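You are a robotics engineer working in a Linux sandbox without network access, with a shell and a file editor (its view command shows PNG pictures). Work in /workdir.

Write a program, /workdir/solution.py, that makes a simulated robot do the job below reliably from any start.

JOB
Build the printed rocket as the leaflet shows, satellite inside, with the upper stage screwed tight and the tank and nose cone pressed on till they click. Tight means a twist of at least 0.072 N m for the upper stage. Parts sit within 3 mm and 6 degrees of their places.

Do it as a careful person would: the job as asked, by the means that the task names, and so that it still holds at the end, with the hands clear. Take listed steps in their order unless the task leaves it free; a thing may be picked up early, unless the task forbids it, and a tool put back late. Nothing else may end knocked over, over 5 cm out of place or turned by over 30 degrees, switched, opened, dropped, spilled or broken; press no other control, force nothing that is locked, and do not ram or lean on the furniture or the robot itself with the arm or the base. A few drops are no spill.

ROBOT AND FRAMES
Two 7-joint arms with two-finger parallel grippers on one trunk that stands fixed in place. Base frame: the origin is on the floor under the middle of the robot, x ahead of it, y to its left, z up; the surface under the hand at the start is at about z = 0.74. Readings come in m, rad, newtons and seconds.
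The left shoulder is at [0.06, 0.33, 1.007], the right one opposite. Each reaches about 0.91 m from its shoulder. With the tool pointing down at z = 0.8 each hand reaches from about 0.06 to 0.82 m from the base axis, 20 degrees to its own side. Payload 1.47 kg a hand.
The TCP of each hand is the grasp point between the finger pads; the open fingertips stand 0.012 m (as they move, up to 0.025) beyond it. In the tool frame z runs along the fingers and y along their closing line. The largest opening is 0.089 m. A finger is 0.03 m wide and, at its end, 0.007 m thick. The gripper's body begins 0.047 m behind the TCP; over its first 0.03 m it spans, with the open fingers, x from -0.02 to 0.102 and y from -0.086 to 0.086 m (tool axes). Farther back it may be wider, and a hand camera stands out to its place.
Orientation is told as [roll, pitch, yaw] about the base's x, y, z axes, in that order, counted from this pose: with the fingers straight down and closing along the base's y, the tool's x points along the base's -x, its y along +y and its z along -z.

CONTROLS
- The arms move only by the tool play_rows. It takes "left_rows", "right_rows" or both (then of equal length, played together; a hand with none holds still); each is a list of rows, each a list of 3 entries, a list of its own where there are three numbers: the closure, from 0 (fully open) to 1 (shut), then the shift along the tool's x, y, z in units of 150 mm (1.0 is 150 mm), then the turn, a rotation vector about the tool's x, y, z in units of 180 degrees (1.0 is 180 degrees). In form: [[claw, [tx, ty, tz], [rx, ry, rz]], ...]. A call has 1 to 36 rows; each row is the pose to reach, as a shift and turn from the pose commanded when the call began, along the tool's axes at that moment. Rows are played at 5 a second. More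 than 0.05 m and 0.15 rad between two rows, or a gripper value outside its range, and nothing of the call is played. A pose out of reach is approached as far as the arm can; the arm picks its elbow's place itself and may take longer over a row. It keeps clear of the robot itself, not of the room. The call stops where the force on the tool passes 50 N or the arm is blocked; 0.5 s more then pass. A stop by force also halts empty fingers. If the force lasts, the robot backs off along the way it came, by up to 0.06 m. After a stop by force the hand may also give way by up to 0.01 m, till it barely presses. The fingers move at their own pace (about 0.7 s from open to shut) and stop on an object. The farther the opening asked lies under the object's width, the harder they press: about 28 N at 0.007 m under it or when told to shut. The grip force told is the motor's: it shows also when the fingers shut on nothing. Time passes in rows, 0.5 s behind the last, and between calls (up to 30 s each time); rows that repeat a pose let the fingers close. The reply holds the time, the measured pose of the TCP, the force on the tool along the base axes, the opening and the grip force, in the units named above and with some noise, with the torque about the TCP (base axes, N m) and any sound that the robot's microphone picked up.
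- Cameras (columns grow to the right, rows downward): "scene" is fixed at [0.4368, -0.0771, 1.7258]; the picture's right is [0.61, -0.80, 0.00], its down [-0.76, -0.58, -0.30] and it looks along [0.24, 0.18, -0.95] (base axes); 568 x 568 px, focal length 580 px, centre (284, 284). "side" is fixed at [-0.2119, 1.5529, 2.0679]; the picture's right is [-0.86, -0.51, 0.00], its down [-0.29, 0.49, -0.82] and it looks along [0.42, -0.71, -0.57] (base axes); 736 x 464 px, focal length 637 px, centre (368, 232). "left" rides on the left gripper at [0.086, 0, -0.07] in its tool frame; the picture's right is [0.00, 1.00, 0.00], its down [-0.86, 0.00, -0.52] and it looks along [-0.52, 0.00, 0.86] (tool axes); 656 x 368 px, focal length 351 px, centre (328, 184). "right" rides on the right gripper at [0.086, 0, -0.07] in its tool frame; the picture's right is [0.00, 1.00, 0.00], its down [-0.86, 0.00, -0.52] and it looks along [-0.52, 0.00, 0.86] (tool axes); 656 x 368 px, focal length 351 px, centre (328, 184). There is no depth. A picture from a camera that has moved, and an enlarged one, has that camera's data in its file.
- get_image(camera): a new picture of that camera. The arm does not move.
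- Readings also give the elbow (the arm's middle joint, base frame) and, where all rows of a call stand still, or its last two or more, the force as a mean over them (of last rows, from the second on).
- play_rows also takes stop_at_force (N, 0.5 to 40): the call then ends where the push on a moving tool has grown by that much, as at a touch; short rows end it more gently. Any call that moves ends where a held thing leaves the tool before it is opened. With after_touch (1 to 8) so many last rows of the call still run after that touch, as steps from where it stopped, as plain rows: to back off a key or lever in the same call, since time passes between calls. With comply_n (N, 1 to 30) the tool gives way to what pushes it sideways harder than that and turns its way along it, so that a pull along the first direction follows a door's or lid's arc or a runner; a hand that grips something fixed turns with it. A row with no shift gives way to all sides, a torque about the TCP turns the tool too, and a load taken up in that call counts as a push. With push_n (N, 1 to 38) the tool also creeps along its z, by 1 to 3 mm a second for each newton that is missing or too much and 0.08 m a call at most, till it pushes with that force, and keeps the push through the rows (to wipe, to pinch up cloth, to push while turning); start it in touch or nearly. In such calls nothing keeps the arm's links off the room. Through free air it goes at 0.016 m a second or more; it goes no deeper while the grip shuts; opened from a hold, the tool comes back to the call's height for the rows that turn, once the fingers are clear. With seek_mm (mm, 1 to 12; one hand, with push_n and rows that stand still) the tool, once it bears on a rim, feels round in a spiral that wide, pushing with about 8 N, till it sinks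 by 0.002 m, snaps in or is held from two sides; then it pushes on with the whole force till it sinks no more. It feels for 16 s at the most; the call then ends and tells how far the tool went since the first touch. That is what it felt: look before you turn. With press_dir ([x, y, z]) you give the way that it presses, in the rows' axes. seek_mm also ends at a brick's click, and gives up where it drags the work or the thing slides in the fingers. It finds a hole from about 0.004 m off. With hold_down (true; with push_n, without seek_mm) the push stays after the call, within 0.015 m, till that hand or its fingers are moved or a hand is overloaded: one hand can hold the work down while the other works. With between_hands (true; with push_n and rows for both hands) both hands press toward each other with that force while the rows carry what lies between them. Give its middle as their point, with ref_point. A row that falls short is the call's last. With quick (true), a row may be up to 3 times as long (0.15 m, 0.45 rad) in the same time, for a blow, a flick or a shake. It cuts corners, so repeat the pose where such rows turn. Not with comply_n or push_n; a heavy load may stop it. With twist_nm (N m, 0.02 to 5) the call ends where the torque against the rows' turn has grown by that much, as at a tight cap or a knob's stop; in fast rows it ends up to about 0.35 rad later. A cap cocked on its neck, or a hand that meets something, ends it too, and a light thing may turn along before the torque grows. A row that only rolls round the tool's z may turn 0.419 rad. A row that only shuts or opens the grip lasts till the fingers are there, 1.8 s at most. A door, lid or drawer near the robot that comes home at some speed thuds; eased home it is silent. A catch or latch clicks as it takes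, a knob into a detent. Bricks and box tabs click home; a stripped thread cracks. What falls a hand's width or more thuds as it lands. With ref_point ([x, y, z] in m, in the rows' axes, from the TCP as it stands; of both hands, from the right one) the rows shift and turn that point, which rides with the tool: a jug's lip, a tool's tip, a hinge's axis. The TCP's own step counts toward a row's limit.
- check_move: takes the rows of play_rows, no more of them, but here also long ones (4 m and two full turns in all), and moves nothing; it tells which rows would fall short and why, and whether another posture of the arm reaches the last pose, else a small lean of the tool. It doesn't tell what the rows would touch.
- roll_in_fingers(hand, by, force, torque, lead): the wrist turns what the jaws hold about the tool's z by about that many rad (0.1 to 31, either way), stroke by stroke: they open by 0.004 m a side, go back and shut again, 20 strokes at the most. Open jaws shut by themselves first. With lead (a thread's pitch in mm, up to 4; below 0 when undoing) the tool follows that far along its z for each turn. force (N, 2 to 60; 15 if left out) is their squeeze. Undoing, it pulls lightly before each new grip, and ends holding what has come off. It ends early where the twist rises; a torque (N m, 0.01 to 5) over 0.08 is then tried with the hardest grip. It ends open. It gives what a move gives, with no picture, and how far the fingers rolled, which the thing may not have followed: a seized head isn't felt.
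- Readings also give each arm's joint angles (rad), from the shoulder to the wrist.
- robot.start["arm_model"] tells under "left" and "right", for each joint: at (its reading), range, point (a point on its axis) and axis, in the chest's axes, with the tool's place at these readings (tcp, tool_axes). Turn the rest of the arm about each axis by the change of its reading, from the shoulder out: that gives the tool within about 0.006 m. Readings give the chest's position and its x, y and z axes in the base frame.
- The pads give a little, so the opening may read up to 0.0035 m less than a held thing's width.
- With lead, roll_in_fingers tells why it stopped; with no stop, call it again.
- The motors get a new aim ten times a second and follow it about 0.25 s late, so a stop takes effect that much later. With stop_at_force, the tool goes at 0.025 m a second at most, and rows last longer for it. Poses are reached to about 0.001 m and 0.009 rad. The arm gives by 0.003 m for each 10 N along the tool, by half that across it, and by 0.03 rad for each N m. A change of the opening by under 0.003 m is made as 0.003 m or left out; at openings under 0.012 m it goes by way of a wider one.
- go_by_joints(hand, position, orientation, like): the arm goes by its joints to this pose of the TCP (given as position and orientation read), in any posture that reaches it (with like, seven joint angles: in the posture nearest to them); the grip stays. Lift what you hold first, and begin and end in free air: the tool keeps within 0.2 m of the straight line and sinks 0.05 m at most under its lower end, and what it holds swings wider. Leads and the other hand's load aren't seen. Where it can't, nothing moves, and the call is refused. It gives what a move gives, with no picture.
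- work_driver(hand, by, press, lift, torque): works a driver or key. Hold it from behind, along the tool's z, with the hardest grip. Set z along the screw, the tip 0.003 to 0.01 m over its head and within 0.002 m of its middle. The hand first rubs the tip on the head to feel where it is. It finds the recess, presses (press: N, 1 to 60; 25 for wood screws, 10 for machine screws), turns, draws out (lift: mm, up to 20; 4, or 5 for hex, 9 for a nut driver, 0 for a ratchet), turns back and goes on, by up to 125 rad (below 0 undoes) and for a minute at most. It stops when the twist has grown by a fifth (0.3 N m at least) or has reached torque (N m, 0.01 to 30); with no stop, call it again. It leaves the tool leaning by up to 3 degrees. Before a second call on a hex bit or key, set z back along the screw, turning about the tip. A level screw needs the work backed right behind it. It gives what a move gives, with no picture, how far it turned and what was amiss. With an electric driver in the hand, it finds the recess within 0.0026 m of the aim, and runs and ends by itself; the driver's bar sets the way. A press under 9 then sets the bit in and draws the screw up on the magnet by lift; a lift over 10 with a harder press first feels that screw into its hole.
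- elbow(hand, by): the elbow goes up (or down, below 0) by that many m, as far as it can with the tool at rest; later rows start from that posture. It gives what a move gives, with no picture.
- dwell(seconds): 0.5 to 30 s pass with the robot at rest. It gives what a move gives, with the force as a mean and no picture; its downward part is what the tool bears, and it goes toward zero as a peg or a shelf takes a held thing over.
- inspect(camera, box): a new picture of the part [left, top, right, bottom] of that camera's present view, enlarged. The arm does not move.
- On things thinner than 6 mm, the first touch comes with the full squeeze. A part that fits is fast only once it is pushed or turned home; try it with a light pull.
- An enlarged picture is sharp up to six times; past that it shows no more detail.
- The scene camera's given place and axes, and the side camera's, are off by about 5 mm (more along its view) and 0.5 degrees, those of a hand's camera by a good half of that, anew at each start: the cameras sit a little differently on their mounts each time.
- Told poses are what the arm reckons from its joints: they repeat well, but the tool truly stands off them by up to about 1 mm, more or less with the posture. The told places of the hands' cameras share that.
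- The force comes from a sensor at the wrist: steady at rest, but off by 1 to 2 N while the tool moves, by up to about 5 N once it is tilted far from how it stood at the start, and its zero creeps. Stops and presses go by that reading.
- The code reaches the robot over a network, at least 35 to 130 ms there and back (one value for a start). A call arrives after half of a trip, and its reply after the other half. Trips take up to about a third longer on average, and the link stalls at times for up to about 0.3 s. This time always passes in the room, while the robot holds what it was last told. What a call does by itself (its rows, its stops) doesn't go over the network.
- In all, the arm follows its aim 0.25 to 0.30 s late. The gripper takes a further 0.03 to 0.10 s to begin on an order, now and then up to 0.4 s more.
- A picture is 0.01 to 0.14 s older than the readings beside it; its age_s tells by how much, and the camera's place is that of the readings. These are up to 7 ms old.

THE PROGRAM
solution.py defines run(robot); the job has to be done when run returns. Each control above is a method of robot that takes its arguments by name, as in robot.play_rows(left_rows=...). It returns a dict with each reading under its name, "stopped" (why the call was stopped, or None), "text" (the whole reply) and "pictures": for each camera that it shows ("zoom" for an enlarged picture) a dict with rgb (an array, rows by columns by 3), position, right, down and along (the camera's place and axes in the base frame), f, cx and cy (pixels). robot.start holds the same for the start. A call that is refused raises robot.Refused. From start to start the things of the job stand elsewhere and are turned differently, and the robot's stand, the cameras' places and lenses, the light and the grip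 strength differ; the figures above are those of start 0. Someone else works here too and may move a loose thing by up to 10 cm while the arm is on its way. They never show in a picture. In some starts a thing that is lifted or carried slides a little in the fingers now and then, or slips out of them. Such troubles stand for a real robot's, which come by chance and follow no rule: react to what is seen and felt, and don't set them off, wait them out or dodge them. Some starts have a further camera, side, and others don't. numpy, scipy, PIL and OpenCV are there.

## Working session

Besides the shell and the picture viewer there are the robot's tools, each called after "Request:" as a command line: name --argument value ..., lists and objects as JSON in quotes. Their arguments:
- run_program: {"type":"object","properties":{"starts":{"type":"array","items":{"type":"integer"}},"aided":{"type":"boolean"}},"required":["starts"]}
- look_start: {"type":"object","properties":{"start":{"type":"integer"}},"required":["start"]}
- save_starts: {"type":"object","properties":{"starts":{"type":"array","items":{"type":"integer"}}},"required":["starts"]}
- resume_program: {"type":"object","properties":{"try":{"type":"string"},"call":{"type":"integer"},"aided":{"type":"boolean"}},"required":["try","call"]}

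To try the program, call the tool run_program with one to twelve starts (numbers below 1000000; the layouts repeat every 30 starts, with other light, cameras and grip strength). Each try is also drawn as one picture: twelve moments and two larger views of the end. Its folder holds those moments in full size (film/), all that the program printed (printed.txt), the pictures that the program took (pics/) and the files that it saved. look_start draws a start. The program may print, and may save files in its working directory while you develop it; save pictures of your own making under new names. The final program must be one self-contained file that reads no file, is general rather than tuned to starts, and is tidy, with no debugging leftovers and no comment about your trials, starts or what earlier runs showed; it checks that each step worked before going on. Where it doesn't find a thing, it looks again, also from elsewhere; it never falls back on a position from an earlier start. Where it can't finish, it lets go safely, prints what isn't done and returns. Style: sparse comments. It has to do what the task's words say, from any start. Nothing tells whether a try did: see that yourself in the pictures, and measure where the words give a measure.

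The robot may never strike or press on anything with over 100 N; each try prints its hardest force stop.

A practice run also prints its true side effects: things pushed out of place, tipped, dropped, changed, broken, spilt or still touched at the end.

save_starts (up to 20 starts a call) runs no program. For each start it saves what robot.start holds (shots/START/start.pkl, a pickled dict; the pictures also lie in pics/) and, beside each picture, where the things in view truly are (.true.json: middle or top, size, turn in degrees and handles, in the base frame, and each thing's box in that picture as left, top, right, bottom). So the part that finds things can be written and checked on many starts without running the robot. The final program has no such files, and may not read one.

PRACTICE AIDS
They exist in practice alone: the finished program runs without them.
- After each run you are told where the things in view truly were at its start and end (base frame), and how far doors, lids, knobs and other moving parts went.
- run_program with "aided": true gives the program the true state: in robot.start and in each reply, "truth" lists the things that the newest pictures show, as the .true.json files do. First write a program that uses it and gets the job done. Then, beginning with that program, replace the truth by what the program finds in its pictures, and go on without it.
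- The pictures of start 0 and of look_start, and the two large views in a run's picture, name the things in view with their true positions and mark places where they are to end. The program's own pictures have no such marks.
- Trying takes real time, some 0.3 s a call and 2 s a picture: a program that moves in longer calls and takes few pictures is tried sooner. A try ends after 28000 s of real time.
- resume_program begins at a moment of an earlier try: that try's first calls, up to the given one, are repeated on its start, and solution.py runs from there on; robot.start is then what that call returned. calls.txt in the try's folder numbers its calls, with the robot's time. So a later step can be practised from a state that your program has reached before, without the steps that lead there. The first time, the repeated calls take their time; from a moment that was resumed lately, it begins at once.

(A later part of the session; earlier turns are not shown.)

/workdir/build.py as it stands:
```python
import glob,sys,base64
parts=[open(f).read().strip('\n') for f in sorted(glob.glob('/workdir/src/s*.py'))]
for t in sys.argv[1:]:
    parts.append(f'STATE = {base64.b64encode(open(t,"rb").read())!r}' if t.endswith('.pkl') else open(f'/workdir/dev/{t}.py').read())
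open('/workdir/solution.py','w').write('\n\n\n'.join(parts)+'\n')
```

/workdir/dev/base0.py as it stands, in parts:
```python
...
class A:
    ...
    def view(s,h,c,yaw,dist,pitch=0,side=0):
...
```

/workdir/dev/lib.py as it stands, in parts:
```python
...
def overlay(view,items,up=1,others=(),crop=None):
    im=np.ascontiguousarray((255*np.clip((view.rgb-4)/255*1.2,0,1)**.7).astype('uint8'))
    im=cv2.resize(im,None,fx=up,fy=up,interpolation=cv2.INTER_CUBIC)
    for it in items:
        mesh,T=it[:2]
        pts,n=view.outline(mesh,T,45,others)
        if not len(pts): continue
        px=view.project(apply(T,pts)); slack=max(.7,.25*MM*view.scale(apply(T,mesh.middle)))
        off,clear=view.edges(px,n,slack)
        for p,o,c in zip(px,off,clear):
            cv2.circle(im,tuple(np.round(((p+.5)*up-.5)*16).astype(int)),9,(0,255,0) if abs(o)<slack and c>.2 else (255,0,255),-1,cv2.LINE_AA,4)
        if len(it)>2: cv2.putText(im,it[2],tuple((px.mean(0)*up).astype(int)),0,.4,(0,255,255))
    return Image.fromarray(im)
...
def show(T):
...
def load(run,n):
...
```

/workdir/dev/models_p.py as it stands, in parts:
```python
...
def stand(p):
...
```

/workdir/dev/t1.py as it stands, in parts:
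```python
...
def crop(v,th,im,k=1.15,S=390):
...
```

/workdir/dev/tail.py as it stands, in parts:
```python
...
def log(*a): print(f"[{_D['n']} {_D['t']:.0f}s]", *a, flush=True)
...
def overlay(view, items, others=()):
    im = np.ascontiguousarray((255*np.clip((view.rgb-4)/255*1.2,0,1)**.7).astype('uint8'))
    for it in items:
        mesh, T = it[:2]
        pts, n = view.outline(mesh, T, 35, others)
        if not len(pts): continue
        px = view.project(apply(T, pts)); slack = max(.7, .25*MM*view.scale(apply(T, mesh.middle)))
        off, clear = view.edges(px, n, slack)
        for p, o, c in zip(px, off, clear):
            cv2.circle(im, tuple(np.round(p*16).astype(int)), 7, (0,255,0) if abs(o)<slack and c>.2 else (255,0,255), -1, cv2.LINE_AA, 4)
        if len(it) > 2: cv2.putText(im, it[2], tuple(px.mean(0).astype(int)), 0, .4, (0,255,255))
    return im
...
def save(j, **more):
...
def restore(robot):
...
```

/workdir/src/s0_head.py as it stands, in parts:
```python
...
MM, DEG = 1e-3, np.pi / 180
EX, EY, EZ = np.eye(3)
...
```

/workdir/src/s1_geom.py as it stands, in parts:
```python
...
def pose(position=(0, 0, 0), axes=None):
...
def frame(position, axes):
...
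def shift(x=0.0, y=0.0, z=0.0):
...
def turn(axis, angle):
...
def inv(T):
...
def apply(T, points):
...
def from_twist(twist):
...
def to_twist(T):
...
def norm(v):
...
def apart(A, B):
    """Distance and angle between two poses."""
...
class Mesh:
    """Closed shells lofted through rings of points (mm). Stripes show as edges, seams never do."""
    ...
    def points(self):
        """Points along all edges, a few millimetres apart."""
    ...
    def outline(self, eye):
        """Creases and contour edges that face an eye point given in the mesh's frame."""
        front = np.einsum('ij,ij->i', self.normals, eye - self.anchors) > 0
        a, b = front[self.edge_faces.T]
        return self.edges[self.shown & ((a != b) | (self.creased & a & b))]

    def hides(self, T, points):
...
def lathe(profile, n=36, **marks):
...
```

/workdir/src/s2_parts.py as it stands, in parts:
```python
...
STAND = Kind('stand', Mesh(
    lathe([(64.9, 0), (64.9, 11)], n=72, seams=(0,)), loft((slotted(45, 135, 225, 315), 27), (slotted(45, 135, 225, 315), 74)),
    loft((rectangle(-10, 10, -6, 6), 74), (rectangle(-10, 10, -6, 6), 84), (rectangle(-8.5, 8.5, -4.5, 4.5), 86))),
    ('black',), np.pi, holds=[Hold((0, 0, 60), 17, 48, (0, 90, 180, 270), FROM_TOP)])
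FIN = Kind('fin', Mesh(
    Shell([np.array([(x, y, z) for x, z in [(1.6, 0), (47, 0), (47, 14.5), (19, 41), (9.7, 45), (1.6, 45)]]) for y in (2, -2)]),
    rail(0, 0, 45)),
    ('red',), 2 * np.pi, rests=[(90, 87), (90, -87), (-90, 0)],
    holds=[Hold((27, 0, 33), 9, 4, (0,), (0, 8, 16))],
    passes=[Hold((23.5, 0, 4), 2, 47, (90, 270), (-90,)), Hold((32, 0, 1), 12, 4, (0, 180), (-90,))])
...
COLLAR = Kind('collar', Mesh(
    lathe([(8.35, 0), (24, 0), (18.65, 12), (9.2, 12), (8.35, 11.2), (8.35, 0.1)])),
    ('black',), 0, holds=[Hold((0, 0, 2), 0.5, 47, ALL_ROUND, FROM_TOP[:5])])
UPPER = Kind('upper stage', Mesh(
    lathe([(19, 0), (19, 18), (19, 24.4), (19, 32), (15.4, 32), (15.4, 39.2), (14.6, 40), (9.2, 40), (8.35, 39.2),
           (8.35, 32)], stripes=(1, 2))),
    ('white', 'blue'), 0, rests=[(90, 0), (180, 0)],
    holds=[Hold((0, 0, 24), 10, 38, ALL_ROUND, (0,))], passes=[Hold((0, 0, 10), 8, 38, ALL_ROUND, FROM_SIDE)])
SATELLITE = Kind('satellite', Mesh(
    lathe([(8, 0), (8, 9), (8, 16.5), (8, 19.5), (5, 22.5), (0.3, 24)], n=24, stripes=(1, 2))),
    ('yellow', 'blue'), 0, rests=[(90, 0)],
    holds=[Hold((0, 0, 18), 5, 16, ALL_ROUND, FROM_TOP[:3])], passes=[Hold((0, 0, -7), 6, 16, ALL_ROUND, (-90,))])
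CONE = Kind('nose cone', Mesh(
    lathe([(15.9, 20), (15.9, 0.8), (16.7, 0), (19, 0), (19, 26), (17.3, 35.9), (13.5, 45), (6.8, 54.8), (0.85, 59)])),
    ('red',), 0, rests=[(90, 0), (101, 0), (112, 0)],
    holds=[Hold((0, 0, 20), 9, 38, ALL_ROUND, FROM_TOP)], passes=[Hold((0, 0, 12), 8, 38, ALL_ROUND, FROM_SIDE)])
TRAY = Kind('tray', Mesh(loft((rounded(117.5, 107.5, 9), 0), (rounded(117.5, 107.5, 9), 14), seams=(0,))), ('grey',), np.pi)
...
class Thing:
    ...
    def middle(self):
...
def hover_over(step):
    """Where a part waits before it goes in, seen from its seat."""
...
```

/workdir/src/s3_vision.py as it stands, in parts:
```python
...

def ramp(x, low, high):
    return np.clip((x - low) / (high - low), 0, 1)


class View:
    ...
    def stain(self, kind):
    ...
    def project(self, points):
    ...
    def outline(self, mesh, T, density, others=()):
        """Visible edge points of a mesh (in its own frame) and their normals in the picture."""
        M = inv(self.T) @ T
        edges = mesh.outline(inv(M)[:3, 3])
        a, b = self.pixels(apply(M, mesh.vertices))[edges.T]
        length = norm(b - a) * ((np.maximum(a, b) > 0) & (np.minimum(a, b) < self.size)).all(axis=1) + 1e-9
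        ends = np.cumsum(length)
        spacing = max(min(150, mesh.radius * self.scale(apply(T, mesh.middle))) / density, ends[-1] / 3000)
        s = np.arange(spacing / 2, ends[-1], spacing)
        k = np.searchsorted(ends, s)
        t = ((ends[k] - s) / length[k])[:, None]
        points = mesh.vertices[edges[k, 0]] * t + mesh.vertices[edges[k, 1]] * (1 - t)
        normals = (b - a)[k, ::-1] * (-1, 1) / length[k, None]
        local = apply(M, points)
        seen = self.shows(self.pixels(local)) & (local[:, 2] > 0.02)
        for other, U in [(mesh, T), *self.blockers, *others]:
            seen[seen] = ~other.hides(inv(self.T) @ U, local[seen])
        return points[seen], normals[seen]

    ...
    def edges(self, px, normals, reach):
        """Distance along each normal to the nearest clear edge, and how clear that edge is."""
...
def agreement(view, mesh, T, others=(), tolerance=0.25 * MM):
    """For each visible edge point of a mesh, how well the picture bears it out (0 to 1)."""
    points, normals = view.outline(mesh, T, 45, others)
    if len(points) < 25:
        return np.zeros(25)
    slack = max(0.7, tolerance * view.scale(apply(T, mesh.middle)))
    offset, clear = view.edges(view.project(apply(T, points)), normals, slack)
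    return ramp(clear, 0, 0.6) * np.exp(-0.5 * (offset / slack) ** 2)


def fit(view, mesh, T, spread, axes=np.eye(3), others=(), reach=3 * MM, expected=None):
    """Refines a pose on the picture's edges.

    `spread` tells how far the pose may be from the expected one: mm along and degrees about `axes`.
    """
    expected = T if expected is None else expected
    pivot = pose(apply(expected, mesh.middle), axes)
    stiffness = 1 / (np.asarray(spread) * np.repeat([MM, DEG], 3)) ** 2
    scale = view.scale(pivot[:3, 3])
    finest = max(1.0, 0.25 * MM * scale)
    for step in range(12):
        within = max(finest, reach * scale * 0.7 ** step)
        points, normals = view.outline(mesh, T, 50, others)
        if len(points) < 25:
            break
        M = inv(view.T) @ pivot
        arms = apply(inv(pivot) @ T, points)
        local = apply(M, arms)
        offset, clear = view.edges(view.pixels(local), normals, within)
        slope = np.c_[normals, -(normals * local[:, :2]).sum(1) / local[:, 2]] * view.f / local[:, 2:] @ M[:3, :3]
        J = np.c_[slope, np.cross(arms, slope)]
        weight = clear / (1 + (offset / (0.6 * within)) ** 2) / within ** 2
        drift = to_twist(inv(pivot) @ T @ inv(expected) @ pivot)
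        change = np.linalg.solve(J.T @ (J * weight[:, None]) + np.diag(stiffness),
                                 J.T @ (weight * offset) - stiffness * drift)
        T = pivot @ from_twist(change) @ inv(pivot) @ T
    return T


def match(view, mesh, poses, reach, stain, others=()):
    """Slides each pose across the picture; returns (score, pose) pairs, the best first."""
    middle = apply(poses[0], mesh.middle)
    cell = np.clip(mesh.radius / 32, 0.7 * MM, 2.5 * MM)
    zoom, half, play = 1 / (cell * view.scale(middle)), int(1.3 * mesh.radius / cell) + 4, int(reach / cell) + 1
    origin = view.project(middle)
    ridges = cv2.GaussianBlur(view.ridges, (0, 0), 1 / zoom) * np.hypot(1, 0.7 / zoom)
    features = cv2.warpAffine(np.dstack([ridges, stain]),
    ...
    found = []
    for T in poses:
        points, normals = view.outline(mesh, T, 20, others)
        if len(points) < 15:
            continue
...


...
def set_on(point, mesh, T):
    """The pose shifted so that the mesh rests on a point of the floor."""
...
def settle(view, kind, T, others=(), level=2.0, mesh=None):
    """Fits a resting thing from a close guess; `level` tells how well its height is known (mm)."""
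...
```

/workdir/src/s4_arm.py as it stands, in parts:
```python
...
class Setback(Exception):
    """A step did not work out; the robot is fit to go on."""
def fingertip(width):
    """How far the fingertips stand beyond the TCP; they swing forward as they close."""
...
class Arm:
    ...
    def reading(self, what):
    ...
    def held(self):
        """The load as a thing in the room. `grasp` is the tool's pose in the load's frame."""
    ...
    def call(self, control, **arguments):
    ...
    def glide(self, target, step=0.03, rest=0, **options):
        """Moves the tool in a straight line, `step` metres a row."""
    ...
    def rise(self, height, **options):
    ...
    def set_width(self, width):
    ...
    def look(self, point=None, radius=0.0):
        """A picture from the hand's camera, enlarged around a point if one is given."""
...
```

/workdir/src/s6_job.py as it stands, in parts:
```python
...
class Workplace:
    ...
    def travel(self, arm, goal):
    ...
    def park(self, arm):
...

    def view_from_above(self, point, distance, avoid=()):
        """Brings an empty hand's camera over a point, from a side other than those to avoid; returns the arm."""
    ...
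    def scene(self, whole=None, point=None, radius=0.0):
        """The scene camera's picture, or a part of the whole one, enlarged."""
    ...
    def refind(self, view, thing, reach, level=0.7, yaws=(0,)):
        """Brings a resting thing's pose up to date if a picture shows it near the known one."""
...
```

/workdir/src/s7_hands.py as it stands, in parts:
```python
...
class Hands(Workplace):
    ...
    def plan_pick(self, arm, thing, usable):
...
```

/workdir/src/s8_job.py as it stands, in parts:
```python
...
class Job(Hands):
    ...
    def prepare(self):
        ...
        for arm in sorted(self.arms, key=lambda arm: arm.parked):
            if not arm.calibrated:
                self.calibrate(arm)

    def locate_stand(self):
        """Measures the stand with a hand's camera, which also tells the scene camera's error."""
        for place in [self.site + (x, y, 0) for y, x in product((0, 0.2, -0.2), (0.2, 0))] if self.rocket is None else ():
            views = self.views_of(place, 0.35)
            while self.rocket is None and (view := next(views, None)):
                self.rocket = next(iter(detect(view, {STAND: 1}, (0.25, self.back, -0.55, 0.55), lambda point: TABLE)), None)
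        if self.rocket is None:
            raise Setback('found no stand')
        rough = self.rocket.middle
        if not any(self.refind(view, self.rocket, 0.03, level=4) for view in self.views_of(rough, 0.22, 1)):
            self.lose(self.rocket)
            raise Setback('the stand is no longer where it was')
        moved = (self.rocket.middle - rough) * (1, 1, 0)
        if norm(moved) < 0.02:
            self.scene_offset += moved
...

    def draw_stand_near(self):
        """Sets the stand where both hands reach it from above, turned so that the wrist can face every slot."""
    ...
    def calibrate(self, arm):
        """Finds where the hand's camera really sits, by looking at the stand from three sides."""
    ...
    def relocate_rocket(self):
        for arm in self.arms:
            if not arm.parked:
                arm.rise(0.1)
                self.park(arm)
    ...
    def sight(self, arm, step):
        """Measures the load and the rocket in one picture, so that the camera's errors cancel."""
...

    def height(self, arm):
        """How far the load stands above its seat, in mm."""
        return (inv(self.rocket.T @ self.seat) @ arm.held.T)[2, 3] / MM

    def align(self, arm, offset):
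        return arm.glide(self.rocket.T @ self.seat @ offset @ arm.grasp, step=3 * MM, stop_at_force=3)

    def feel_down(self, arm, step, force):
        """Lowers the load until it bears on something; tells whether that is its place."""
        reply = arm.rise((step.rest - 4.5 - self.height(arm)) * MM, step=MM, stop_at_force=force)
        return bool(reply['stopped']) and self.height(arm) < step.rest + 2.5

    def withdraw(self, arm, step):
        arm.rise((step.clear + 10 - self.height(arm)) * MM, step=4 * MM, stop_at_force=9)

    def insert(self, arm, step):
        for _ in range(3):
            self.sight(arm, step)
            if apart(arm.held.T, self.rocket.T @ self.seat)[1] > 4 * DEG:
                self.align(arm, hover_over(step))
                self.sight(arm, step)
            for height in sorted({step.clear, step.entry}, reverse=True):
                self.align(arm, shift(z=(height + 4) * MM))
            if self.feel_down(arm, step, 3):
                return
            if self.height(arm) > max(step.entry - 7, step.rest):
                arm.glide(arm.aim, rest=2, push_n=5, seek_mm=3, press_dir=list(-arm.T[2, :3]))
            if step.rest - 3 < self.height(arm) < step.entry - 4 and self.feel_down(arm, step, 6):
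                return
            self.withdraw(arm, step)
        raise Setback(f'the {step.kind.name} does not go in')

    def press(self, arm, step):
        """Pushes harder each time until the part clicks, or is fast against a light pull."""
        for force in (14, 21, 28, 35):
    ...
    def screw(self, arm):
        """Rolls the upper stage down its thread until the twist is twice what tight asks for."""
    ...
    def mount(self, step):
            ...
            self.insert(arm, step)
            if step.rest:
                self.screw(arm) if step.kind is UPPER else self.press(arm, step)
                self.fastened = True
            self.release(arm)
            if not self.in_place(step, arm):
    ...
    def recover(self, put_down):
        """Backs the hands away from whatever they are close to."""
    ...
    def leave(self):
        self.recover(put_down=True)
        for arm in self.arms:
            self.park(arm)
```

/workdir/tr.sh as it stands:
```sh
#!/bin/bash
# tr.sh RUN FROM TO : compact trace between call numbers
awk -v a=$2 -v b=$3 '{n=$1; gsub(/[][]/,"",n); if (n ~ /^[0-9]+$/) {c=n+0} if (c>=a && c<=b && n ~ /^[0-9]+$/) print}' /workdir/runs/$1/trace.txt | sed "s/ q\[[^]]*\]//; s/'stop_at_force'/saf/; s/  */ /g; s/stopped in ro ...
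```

View /workdir/runs/021_start1/o239.png

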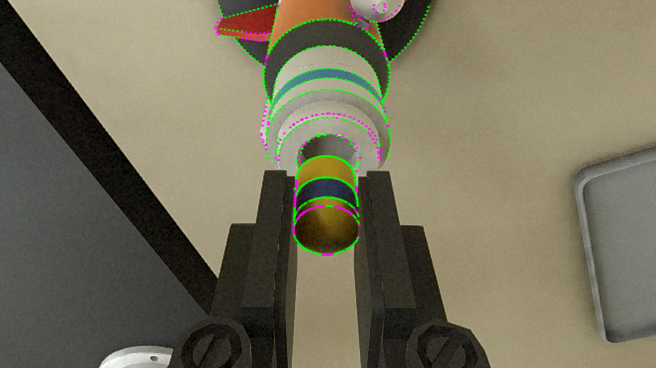

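```bash
cd /workdir; rm -rf src_bak2; cp -r src src_bak2; grep -h "seek_mm" runs/0*/trace.txt | sed 's/.*q\[[^]]*\]//' | cut -c1-200 | sed 's/[0-9.]\+/N/g' | sort | uniq -c | sort -rn | head; grep -n "outline(" src/*.py dev/tail.py dev/lib.py
python3 - <<'E'
import re
p='/workdir/src/s1_geom.py'; s=open(p).read()
s=s.replace('''        """Creases and contour edges that face an eye point given in the mesh's frame."""
        front = np.einsum('ij,ij->i', self.normals, eye - self.anchors) > 0
        a, b = front[self.edge_faces.T]
        return self.edges[self.shown & ((a != b) | (self.creased & a & b))]
''','''        """The edges that face an eye point, each with its outer side: 1 or -1 on the contour, 0 on a crease."""
        front = np.einsum('ij,ij->i', self.normals, eye - self.anchors) > 0
        a, b = front[self.edge_faces.T]
        seen = self.shown & ((a != b) | (self.creased & a & b))
        return self.edges[seen], (1 * a - b)[seen]
''')
open(p,'w').write(s)
p='/workdir/src/s3_vision.py'; s=open(p).read()
s=s.replace('''"""Visible edge points of a mesh (in its own frame) and their normals in the picture."""''','''"""Visible edge points of a mesh (in its own frame), their normals in the picture and their outer sides."""''')
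s=s.replace("edges = mesh.outline(inv(M)[:3, 3])","edges, outer = mesh.outline(inv(M)[:3, 3])")
s=s.replace("return points[seen], normals[seen]","return points[seen], normals[seen], outer[k[seen]]")
s=s.replace("points, normals = view.outline(mesh, T, 45, others)","points, normals, _ = view.outline(mesh, T, 45, others)")
s=s.replace("points, normals = view.outline(mesh, T, 20, others)","points, normals, _ = view.outline(mesh, T, 20, others)")
s=s.replace("points, normals = view.outline(mesh, T, 50, others)","points, normals, outer = view.outline(mesh, T, 50, others)")
s=s.replace('''mm along and degrees about `axes`.
    """''','''mm along and degrees about `axes`.
    Shading and blur make a contour look a little wide or narrow, which is fitted along.
    """''')
s=s.replace("stiffness = 1 / (np.asarray(spread) * np.repeat([MM, DEG], 3)) ** 2","stiffness = 1 / np.r_[spread * np.repeat([MM, DEG], 3), SWELL] ** 2")
s=s.replace("J = np.c_[slope, np.cross(arms, slope)]","J = np.c_[slope, np.cross(arms, slope), outer]")
s=s.replace("drift = to_twist(inv(pivot) @ T @ inv(expected) @ pivot)","drift = np.r_[to_twist(inv(pivot) @ T @ inv(expected) @ pivot), 0]")
s=s.replace("from_twist(change) @","from_twist(change[:6]) @")
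s=s.replace("def ramp(x","SWELL = 0.5\n\n\ndef ramp(x",1)
open(p,'w').write(s)
for p in ('/workdir/dev/tail.py','/workdir/dev/lib.py'):
    s=open(p).read(); s=s.replace("pts, n = view.outline","pts, n, _ = view.outline").replace("pts,n=view.outline","pts,n,_=view.outline"); open(p,'w').write(s)
E
cat > dev/t_swell.py <<'E'
from lib import *
import lib
run='021_start1'
tests=[(232,SATELLITE),(216,SATELLITE),(213,SATELLITE),(283,SATELLITE),(185,COLLAR),(196,COLLAR),(199,COLLAR),(213,UPPER),(216,UPPER),(34,FIN),(37,FIN),(50,FIN),(53,FIN),(79,FIN),(82,FIN),(101,FIN)]
for n,kind in tests:
    v=load(run,n)
    c=[t for t in v.things if t.kind is kind]
    t=min(c,key=lambda t:norm(t.middle-v.arm[0][:3,3]))
    z=0.744 if n!=283 else 0.74
    T=set_on(np.r_[t.middle[:2],z],t.mesh,t.T)
    oth=[(o.mesh,o.T) for o in v.things if o is not t and o.kind is not TRAY and norm(o.middle-t.middle)<.2]
    T=match(v,t.mesh,[T],.03,v.stain(kind),oth)[0][1]
    out=[]
    for sw in (1e-3,.5):
        lib.SWELL=sw
        for level in (5,.7,.4):
            s=settle(v,kind,T,oth,level); out.append(f'{(s.T[2,3]-z)*1e3:5.1f}')
        out.append(f'q{s.quality:.2f} |')
    print(n,kind.name[:4],*out,np.round(s.middle*1e3,1))
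E
cd dev; python3 t_swell.py
```

```text
     16  stopped in row N (right hand): it sank and bears again, or is held from two sides; the com ['the right tool went since the first touch: [-N, -N, -N]']
      3  stopped in row N (right hand): it sank and bears again, or i ['the right tool went since the first touch: [-N, -N, -N]']
      1  stopped in row N (left hand): it sank and bears again, or is held from two sides; the comm ['the left tool went since the first touch: [-N, N, -N]']
      1  stopped in row N (left hand): it sank and bears again, or is ['the left tool went since the first touch: [N, -N, -N]']
      1  stopped in row N (left hand): it sank and bears again, or is ['the left tool went since the first touch: [-N, N, -N]']
      1   ['the right tool went since the first touch: [N, -N, N]']
      1   ['the left tool went since the first touch: [-N, -N, -N]']
src/s1_geom.py:138:    def outline(self, eye):
src/s3_vision.py:72:    def outline(self, mesh, T, density, others=()):
src/s3_vision.py:75:        edges = mesh.outline(inv(M)[:3, 3])
src/s3_vision.py:115:    points, normals = view.outline(mesh, T, 45, others)
src/s3_vision.py:135:        points, normals = view.outline(mesh, T, 50, others)
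src/s3_vision.py:163:        points, normals = view.outline(mesh, T, 20, others)
dev/tail.py:14:        pts, n = view.outline(mesh, T, 35, others)
dev/lib.py:13:        pts,n=view.outline(mesh,T,45,others)
232 sate  -2.2  -1.6  -0.9 q0.71 |  -3.6  -1.1  -0.4 q0.70 | [ 540.1 -316.4  755.6]
216 sate  -1.2  -0.4  -0.2 q0.73 |  -0.8  -0.0  -0.1 q0.73 | [ 540.3 -315.6  755.9]
213 sate  -1.8  -0.5  -0.2 q0.65 |  -2.3  -0.1  -0.0 q0.64 | [ 539.8 -315.3  756. ]
283 sate  -2.5  -1.7  -0.9 q0.73 |  -3.7  -1.2  -0.5 q0.71 | [ 391.6 -199.2  751.5]
185 coll  -0.8  -0.7  -0.6 q0.76 |   0.1  -0.0  -0.0 q0.72 | [ 690.7 -363.4  750. ]
196 coll  -0.8  -0.9  -0.8 q0.75 |  -0.4  -0.5  -0.3 q0.72 | [ 689.1 -363.7  749.7]
199 coll  -0.9  -0.8  -0.7 q0.75 |  -0.1  -0.1  -0.1 q0.71 | [ 689.4 -364.   749.9]
213 uppe   0.1   0.0   0.0 q0.71 |   0.1   0.1   0.1 q0.71 | [ 585.6 -319.4  764.1]
216 uppe  -0.3  -0.3  -0.3 q0.70 |  -0.2  -0.2  -0.2 q0.70 | [ 585.6 -319.9  763.8]
34 fin  -0.1   0.2   0.3 q0.70 |   0.4   0.5   0.4 q0.70 | [563.2  77.  766.8]
37 fin   0.7   0.3   0.1 q0.80 |  -0.4  -0.1  -0.0 q0.80 | [563.1  76.7 766.5]
50 fin   0.2   0.2   0.3 q0.68 |  -0.2   0.4   0.4 q0.69 | [563.1 167.  766.7]
53 fin   0.7   0.3   0.2 q0.81 |   0.2   0.0   0.0 q0.81 | [563.  167.  766.5]
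79 fin   0.8   0.3   0.1 q0.79 |  -0.2  -0.0  -0.0 q0.79 | [647.1  76.9 766.5]
82 fin  -0.7  -0.3  -0.1 q0.84 |  -0.6  -0.2  -0.1 q0.84 | [647.1  77.2 766.4]
101 fin  -0.2  -0.1  -0.0 q0.83 |  -0.2  -0.1  -0.0 q0.83 | [646.8 167.2 766.5]
```

```bash
cd /workdir/dev; cat > t_sat.py <<'E'
from lib import *
run='021_start1'
ims=[]
for n,z in ((232,.744),(283,.74),(216,.744)):
    v=load(run,n); kind=SATELLITE
    t=[t for t in v.things if t.kind is kind][0]
    T=set_on(np.r_[t.middle[:2],z],t.mesh,t.T); T=match(v,t.mesh,[T],.03,v.stain(kind),[])[0][1]
    s=settle(v,kind,T,[],.1)
    c=v.project(s.middle); up=7
    im=overlay(v,[(s.mesh,s.T)],up); b=[int((c[0]-35)*up),int((c[1]-40)*up),int((c[0]+35)*up),int((c[1]+40)*up)]
    ims.append(im.crop(b))
W=sum(i.width for i in ims); o=Image.new('RGB',(W,ims[0].height)); x=0
for i in ims: o.paste(i,(x,0)); x+=i.width
o.save('../v/a.png')
E
rm -f ../v/a.png; python3 t_sat.py; cat bundle.py | head -70; grep -n -i "sat" models_p.py
```

```text
import sys,pickle; sys.path.insert(0,'/workdir/dev')
from vis import *
import models_p as MP
from PIL import Image
def draw(view,px,ok=None,up=1):
    im=np.ascontiguousarray(np.clip(view.rgb*1.5,0,255).astype('uint8'))
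    im=cv2.resize(im,None,fx=up,fy=up,interpolation=cv2.INTER_CUBIC)
    for i,p in enumerate(px):
        cv2.circle(im,tuple(np.round(((p+.5)*up-.5)*16).astype(int)),12,(0,255,0) if ok is None or ok[i] else (255,0,255),-1,cv2.LINE_AA,4)
    return Image.fromarray(im)
def bundle(name,items,free,reaches=(30,20,12,8,5,3,2,1.5,1.5,1.2,1.2),pstart=4,share=None,verbose=True):
    """items: list of (view,T). each view has own twist with prior (loose) ; share: prior tying views"""
    p=dict(MP.P[name]); build=getattr(MP,name); p0=dict(p)
    Ts=[T for v,T in items]; T0=list(Ts); n=len(items)
    for it,reach in enumerate(reaches):
        keys=free if it>=pstart else []
        mesh=build(p); dV=[(build({**p,k:p[k]+.01}).vertices-mesh.vertices)/.01 for k in keys]
        N=6*n+len(keys); H=np.zeros((N,N)); g=np.zeros(N); out=[]; res=[]
        for j,(view,_) in enumerate(items):
            e,t,d=samples(view,mesh,Ts[j],4)
            mix=lambda V: V[e[:,0]]*(1-t[:,None])+V[e[:,1]]*t[:,None]
            P=mix(mesh.vertices); M=inv(view.T)@Ts[j]; L=apply(M,P); px=view.pixels(L)
            nn,off,w=search(view,px,d,reach)
            G=np.c_[nn,-(nn*L[:,:2]).sum(1)/L[:,2]]*view.f/L[:,2:]@M[:3,:3]
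            J=np.zeros((len(P),N)); J[:,6*j:6*j+6]=np.c_[G,np.cross(P,G)]
            for i,D in enumerate(dV): J[:,6*n+i]=(G*mix(D)).sum(1)
            w=w/(1+(off/(.6*reach))**2)/(reach**2)
            H+=J.T@(J*w[:,None]); g+=J.T@(w*off); out.append((px,np.abs(off)<1)); res.append(np.mean(np.abs(off)<.7))
            pr=1/np.array([.005]*3+[.01,.01,.03])**2 if share is None else 1/np.array(share)**2
            H[6*j:6*j+6,6*j:6*j+6]+=np.diag(pr); g[6*j:6*j+6]-=pr*to_twist(inv(T0[j])@Ts[j])
        for i,k in enumerate(keys): H[6*n+i,6*n+i]+=1/1.**2
        x=np.linalg.solve(H,g)
        for j in range(n): Ts[j]=Ts[j]@from_twist(x[6*j:6*j+6])
        for i,k in enumerate(keys): p[k]+=x[6*n+i]
    C=np.linalg.inv(H)
    print(name,' '.join(f"{k}={p[k]:.2f}({np.sqrt(C[6*n+i,6*n+i]):.2f})" for i,k in enumerate(keys)))
    if verbose:
      for j in range(n): print('  ',np.round(res[j],2),np.round(Ts[j][:3,3]*1e3,2),np.round(np.degrees(Rotation.from_matrix(Ts[j][:3,:3]).as_euler('xyz')),2))
    MP.P[name]=p
    return [draw(v,*o) for (v,_),o in zip(items,out)],Ts
40:def sat(p):
42:P['sat']=dict(b0=9,b1=17,z1=20,r2=5,z2=22.5)
```

View /workdir/v/a.png

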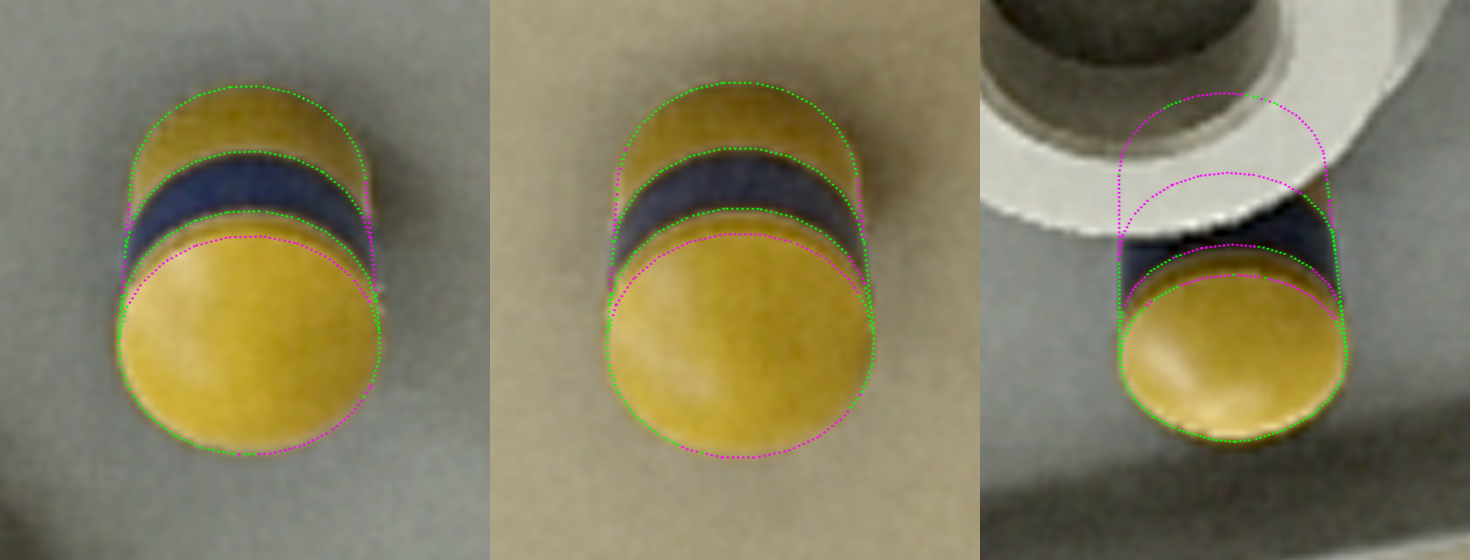

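```bash
cd /workdir/dev; cat > t_sat2.py <<'E'
from lib import *
run='021_start1'
V=[]
for n,z in ((232,.744),(283,.74)):
    v=load(run,n); kind=SATELLITE
    t=[t for t in v.things if t.kind is kind][0]
    T=set_on(np.r_[t.middle[:2],z],t.mesh,t.T); T=match(v,t.mesh,[T],.03,v.stain(kind),[])[0][1]
    V.append((v,settle(v,kind,T,[],.1).T,z))
def mk(b0,b1,z1,r=8): return Mesh(lathe([(r, 0), (r, b0), (r, b1), (r, z1), (5, 22.5), (0.3, 24)], n=24, stripes=(1, 2)))
def cost(m):
    c=0;zz=[]
    for v,T,z in V:
        U=fit(v,m,T,(3,3,.05,.1,.1,1),reach=1*MM)
        p,n,o=v.outline(m,U,60); off,cl=v.edges(v.project(apply(U,p)),n,1.5)
        c+=(cl*np.minimum(off**2,1)).sum()/cl.sum()
        zz.append((fit(v,m,T,(10,10,5,.4,.4,15),reach=2*MM)[2,3]-z)*1e3)
    return c,np.round(zz,1)
R=[]
for b0,b1,z1 in product((8.5,8.75,9,9.25),(15.75,16,16.25,16.5),(18.5,19,19.5)):
    R.append((*cost(mk(b0,b1,z1)),b0,b1,z1))
for r in sorted(R,key=lambda r:r[0])[:12]: print(r)
E
python3 t_sat2.py
```

```text
(np.float64(0.30923477628449925), array([-0.9, -0.6]), 9, 16.25, 18.5)
(np.float64(0.3189413268602032), array([-0.1,  0.2]), 9.25, 16.25, 18.5)
(np.float64(0.3256505518679216), array([-0.9, -0.6]), 9, 16, 18.5)
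(np.float64(0.32754006316612216), array([-0.1,  0.2]), 9.25, 16.5, 18.5)
(np.float64(0.329998083200132), array([-0.8, -0.4]), 9, 16.5, 18.5)
(np.float64(0.33072092437648215), array([-1.6, -1.4]), 8.75, 16.25, 18.5)
(np.float64(0.33756152817030993), array([-0.2,  0.1]), 9.25, 16, 18.5)
(np.float64(0.3392384746871076), array([-1.7, -1.5]), 8.75, 16, 18.5)
(np.float64(0.35298693630862654), array([-1.5, -1.1]), 8.75, 16.5, 18.5)
(np.float64(0.36810877997575153), array([-1. , -0.6]), 9, 15.75, 18.5)
(np.float64(0.3716575195266786), array([-2.3, -1.9]), 8.5, 16, 18.5)
(np.float64(0.3726590752728417), array([-1.8, -1.4]), 8.75, 15.75, 18.5)
```

```bash
cd /workdir/dev; sed -i 's/product((8.5,8.75,9,9.25),(15.75,16,16.25,16.5),(18.5,19,19.5))/product((9,9.25),(16,16.25),(17.5,18,18.25,18.5))/' t_sat2.py; python3 t_sat2.py | head -8; cat > t_inhand.py <<'E'
from lib import *
import lib
run='021_start1'
def mk(b0,b1,z1,r=8): return Mesh(lathe([(r, 0), (r, b0), (r, b1), (r, z1), (5.3, 22), (0.3, 24)], n=24, stripes=(1, 2)))
for n in (239,245,251,258):
    v=load(run,n); A,w,name,G=v.arm; T=A@inv(G)
    for m in (SATELLITE.mesh,mk(9,16.2,18.3),mk(9,16,18)):
        U=fit(v,m,T,(5,.5,5,1,8,3),A[:3,:3],(),4*MM)
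        print(n,np.round((inv(A)@U)[:3,3]*1e3,1),f'{agreement(v,m,U).mean():.2f}',end=' | ')
    print()
E
python3 t_inhand.py
```

```text
(np.float64(0.30923477628449925), array([-0.9, -0.6]), 9, 16.25, 18.5)
(np.float64(0.3189413268602032), array([-0.1,  0.2]), 9.25, 16.25, 18.5)
(np.float64(0.3256505518679216), array([-0.9, -0.6]), 9, 16, 18.5)
(np.float64(0.33756152817030993), array([-0.2,  0.1]), 9.25, 16, 18.5)
(np.float64(0.36093233171261896), array([-0.1,  0.3]), 9, 16.25, 18.25)
(np.float64(0.3680951834472289), array([-0.2,  0.2]), 9, 16, 18.25)
(np.float64(0.3764840638987114), array([0.7, 1. ]), 9.25, 16.25, 18.25)
(np.float64(0.39057657162112436), array([0.6, 0.9]), 9.25, 16, 18.25)
239 [-1.7  0.3 40.7] 0.71 | 239 [-0.6  0.3 39.7] 0.77 | 239 [-0.1  0.2 39.1] 0.75 | 
245 [-1.6  0.1 41. ] 0.71 | 245 [-0.6  0.  40.1] 0.78 | 245 [-0.1  0.  39.6] 0.77 | 
251 [-1.7 -0.3 41. ] 0.69 | 251 [-0.8 -0.3 40.1] 0.77 | 251 [-0.3 -0.4 39.7] 0.77 | 
258 [-1.7 -0.  41.3] 0.73 | 258 [-0.8 -0.  40.3] 0.80 | 258 [-0.3 -0.1 39.7] 0.79 | 
```

```bash
cd /workdir; python3 - <<'E'
p='/workdir/src/s2_parts.py'; s=open(p).read()
s=s.replace("lathe([(8, 0), (8, 9), (8, 16.5), (8, 19.5), (5, 22.5), (0.3, 24)]","lathe([(8, 0), (8, 9), (8, 16.2), (8, 18.2), (5.3, 22), (0.3, 24)]")
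open(p,'w').write(s)
E
./tr.sh 021_start1 366 396 170; cd dev; cat > t_cone.py <<'E'
from lib import *
import glob
run='021_start1'
ims=[]
for n in (395,388,386):
    if not glob.glob(f'../runs/{run}/v{n}.pkl'): continue
    v=load(run,n); A,w,name,G=v.arm
    T=A@inv(G) if name else [t for t in v.things if t.kind is CONE][0].T
    U=fit(v,CONE.mesh,T,(3,3,3,1,1,1)); print(n,show(T),show(U))
    ims.append(overlay(v,[(CONE.mesh,U)],2).crop((400,0,912,736)))
W=sum(i.width for i in ims); o=Image.new('RGB',(W,ims[0].height)); x=0
for i in ims: o.paste(i,(x,0)); x+=i.width
o.save('../v/a.png')
E
rm -f ../v/a.png; python3 t_cone.py
```

```text
 366 809.6 r play [ 383.8 -1.8 1003.8][ -0.1 -0.8 -131.6] w52.5 F[ 0.2 -0.1 -0.3] 
 367 813.2 r go_b [ 614.9 -401.6 832.2][-3.6 -3.6 43.9] w52.5 F[-0.1 -0.2 -0.5] 
[368] refind nose cone 0.68 moved [ 1.21 1.61 -0.16] 2.0 [ 614.4 -407.5 771.8][ 43.1 111.9 5.2]
[368] grip nose cone [ 614.4 -407.5 771.8][ 43.1 111.9 5.2] G [-14.5 2.6 5.5][-10. 66. -0.] 52
 369 815.7 r play [ 617.2 -399.4 832.4][-4.5 -2.1 45. ] w52.5 F[-0.9 -0.7 -0.6] 
 370 818.3 r play {saf: 5} [ 620.9 -398.2 783.7][-4.5 -2.1 45. ] w52.5 F[ 0. -0.3 -0.4] 
 371 819.8 r play [ 621. -398.2 783.5][-4.5 -2.1 45. ] w38.0 F[ 0. -0.1 -0.2] 
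 372 821.6 r play {saf: 8} [ 621.7 -398.5 813.9][-4.5 -2.1 45. ] w38.0 F[ 0. -0.2 -0.5] 
[373] load nose cone 0.76 slid [-0.46 -0.37 -0.02] [ 0.3 -1.07 0.66]
 374 826.5 r go_b [550.3 -0.2 879.7][-102.5 58.9 -156.6] w38.0 F[ 1. -1.5 -0.8] 
[375] load nose cone 0.69 slid [-0.89 0.77 -0.4 ] [-0.07 0.07 -0.16]
 376 829.4 l play [ 330.1 550.1 1020.1][ -0.1 0. -68.8] w51.7 F[ 0.3 0.7 -0.6] 
 377 832.9 l go_b [537.3 82.4 915.1][102.5 58.4 66.7] w51.7 F[ 0.5 0.8 -0.7] 
[378] grip nose cone [554.1 2.9 863.1][101.1 56.8 -12.9] G [ 0. 0. 35.1][-180. 0. -100.] 52
 379 837.4 l play {saf: 5} [548.1 31.7 882.3][101.3 56.7 67. ] w51.7 F[ 0.5 1. -1. ] 
 380 839.0 l play [548.1 32. 882.4][101.2 56.7 67.2] w38.0 F[ 0.6 1.2 -0.7] 
 381 840.0 r play [550.1 -0.1 879.7][-102.5 58.8 -156.6] w49.6 F[ 0.8 -1.7 -0.6] 
 382 841.1 r play [540.6 -41.7 905.8][-102.6 58.8 -156.6] w49.6 F[ 0.7 -1.3 -0.7] 
 383 843.7 r go_b [ 329.9 -550.1 1020.2][-0. -0.2 68.9] w49.6 F[ 0.1 -0.4 0. ] 
 384 846.0 l go_b [ 548.1 32.1 1003. ][101.3 56.6 66.8] w38.0 F[ 0.5 0.7 -1. ] 
 385 848.4 l go_b [ 384.5 -0.5 1002.8][-0.2 0.2 56.6] w38.0 F[ 0.4 0.6 -1. ] 
 386 849.2 l play [384.8 0.4 987.9][-0.6 0. 56.7] w38.0 F[-0.2 0.4 -0.8] 
[387] load nose cone 0.90 slid [ 0.1 0.03 -0.15] [-0.95 0.81 -0. ]
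[387] rocket 0.68 moved [ 0.8 1.5 -0.7][0.1 0.1 0.2]
 388 852.7 l play {saf: 3} [384.7 1. 981.7][-0.9 -0.6 56.7] w38.0 F[ 0. 0.8 -0.8] 
 389 854.5 l play {saf: 3} [384.8 1.1 964.9][-1.3 -0.9 56.7] w38.0 F[ 0.3 0.6 -0.5] 
[389] before [ 0.2 0.1 11.7][ 0.1 -0.2 -0.1]
 390 858.0 l play {saf: 3} [385.1 1.1 953.8][-1.3 -0.9 56.7] w38.0 F[-0.4 0.7 0.1] STOP 15 
[390] felt True [0.5 0.2 0.6][ 0.1 -0.2 -0.1] F [-0.4 0.7 0.1]
 391 860.7 l play {saf: 14} [385. 1.1 953.8][-1.4 -1. 56.7] w38.0 F[-0.2 1.4 0.6] STOP 11 
 392 864.2 l play {saf: 21} [384.9 1.2 952.2][-1.1 -0.8 56.8] w38.0 F[0.3 1.4 0.6] STOP 14 
 393 865.2 l play [383.8 1.2 952.3][-1.1 -0.8 56.8] w49.6 F[ 0.3 0.8 -0.6] 
 394 866.2 l play [ 382.5 1.3 1002.3][-1.1 -0.8 56.8] w49.6 F[ 0.4 0.7 -0.7] 
[395] rocket 0.74 moved [ 0.2 -0.4 0.4][-0.1 0. 0.2]
 396 872.7 l go_b [ 329.4 550.1 1020.1][ -0.1 -0.2 -68.9] w49.6 F[ 0.1 0.4 -0.5] 
395 [384.65   0.75 917.9 ] [ -0.02  -0.01 -23.35] [385.58   1.25 916.63] [ -0.14  -0.28 -23.39]
```

View /workdir/v/a.png

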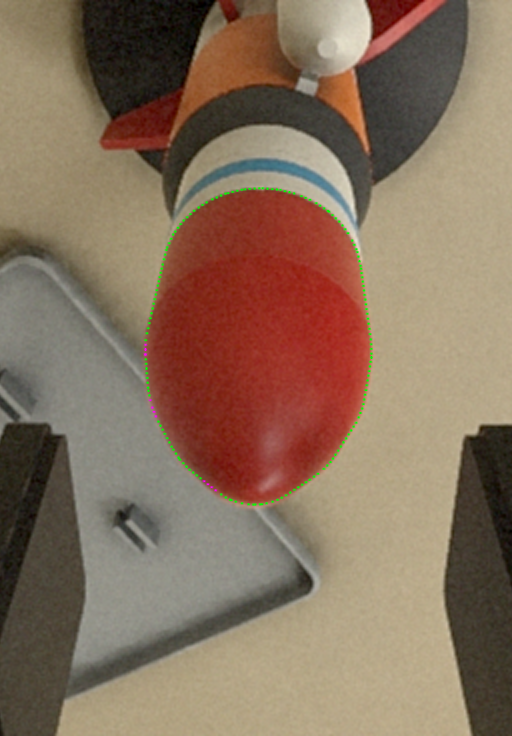

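```bash
cd /workdir; python3 - <<'E'
p='/workdir/src/s8_job.py'; s=open(p).read()
a=s.index("    def height(self, arm):"); b=s.index("    def press(self")
s=s[:a]+'''    def height(self, arm):
        """How far the load stands above its seat, in mm."""
        return (inv(self.rocket.T @ self.seat) @ arm.held.T)[2, 3] / MM

    def align(self, arm, offset):
        return arm.glide(self.rocket.T @ self.seat @ offset @ arm.grasp, step=3 * MM, stop_at_force=3)

    def feel_down(self, arm, step, force):
        """Lowers the load toward its place; tells whether it came to bear on something."""
        return bool(arm.rise((step.rest - 6 - self.height(arm)) * MM, step=MM, stop_at_force=force)['stopped'])

    def withdraw(self, arm, step):
        arm.rise((step.clear + 10 - self.height(arm)) * MM, step=4 * MM, stop_at_force=9)

    def insert(self, arm, step):
        """Lowers the load into its place, feeling round for the opening where it bears on the rim."""
        for _ in range(3):
            self.sight(arm, step)
            if apart(arm.held.T, self.rocket.T @ self.seat)[1] > 4 * DEG:
                self.align(arm, hover_over(step))
                self.sight(arm, step)
            for height in sorted({step.clear, step.entry}, reverse=True):
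                self.align(arm, shift(z=(height + 4) * MM))
            bears = self.feel_down(arm, step, 3)
            if self.height(arm) > max(step.entry - 7, step.rest + 2):
                arm.glide(arm.aim, rest=2, push_n=5, seek_mm=3, press_dir=list(-arm.T[2, :3]))
            if step.rest + 2 < self.height(arm) < step.entry - 7:
                bears = self.feel_down(arm, step, 8)
            if bears and abs(self.height(arm) - step.rest) < 4.5:
                return
            self.withdraw(arm, step)
        raise Setback(f'the {step.kind.name} does not go in')

'''+s[b:]
s=s.replace('''            if step.rest:
                self.screw(arm) if step.kind is UPPER else self.press(arm, step)
                self.fastened = True
''','''            if step.kind is UPPER:
                self.screw(arm)
            elif step.rest:
                self.press(arm, step)
            self.fastened = True
''')
s=s.replace('''            if not arm.calibrated:
                self.calibrate(arm)

''','''            if not arm.calibrated:
                self.calibrate(arm)
        self.park_both()
        seen = Thing(STAND, self.rocket.T)
        if self.refind(self.scene(self.scene(), seen.middle, 0.15), seen, 0.04, level=4):
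            self.correct_scene(self.rocket.middle - seen.middle)

    def correct_scene(self, error):
        """Shifts the scene camera, and all that it has found, by its error as seen on the stand."""
        if norm(error) < 0.04:
            error = error * (1, 1, 0)
            self.scene_offset += error
            self.back += error[0]
            for thing in self.trays + self.loose:
                thing.T = pose(error) @ thing.T

''')
a=s.index("        moved = (self.rocket.middle - rough)"); b=s.index("    def draw_stand_near")
s=s[:a]+"        self.correct_scene(self.rocket.middle - rough)\n\n"+s[b:]
s=s.replace("self.refind(view, self.rocket, 0.03, level=4)","self.refind(view, self.rocket, 0.045, level=4)")
s=s.replace('''"""Measures the stand with a hand's camera, which also tells the scene camera's error."""''','''"""Measures the stand with a hand's camera, after searching for it if the scene camera saw none."""''')
s=s.replace('''        self.recover(put_down=True)
        for arm in self.arms:
            self.park(arm)
''','''        self.recover(put_down=True)
        self.park_both()
''')
open(p,'w').write(s)
p='/workdir/src/s6_job.py'; s=open(p).read()
s=s.replace('''    def view_from_above(''','''    def park_both(self):
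        for arm in self.arms:
            self.park(arm)

    def view_from_above(''')
s=s.replace('''        for arm in self.arms:
            self.park(arm)
        whole, area''','''        self.park_both()
        whole, area''')
open(p,'w').write(s)
E
cat > dev/xc.py <<'E'
def run(robot):
    j, m = restore(robot)
    thing = [t for t in j.loose if t.kind is COLLAR][0]
    arm = j.arms[1]
    j.park(j.arms[0])
    arm, grasp, q = j.plan_pick(arm, thing, lambda *a: True)
    arm.set_width(grasp.opening); j.travel(arm, q); j.refind(arm.look(), thing, .03)
    for dz, squeeze, pitch in [(0,0,0)]*3+[(1,0,0)]*3+[(-1,0,0)]*3+[(0,.044,0)]*3+[(-2,0,0)]*2+[(2,0,0)]*2+[(0,0,8)]*2:
        T0 = thing.T @ grasp.G
        tip = T0 @ shift(z=fingertip(.047))
        target = shift(z=dz*MM) @ tip @ turn(EY, pitch*DEG) @ inv(tip) @ T0
        arm.glide(target @ shift(z=-.04))
        j.refind(arm.look(), thing, .01)
        T0 = thing.T @ grasp.G
        tip = T0 @ shift(z=fingertip(.047))
        target = shift(z=dz*MM) @ tip @ turn(EY, pitch*DEG) @ inv(tip) @ T0
        r = arm.glide(target, step=5*MM, stop_at_force=5); z0 = arm.T[2,3]; f0 = arm.reading('ft_force')[2]
        arm.set_width(squeeze); w1, z1, f1 = arm.width, arm.T[2,3], arm.reading('ft_force')[2]
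        arm.rise(.006, step=3*MM); w2 = arm.width
        arm.call('dwell', seconds=3); w3 = arm.width; g = arm.reading('grip_force')
        arm.rise(-.006, step=3*MM, stop_at_force=3)
        arm.set_width(.056)
        log(dz, squeeze, pitch, 'stop' if r['stopped'] else '', f'z {z0*1e3:.1f} {z1*1e3:.1f} F {f0:.1f} {f1:.1f} w {w1*1e3:.1f} {w2*1e3:.1f} {w3*1e3:.1f} g {g}')
E
python3 build.py runs/021_start1/s180.pkl tail xc
```

```text
(no output)
```

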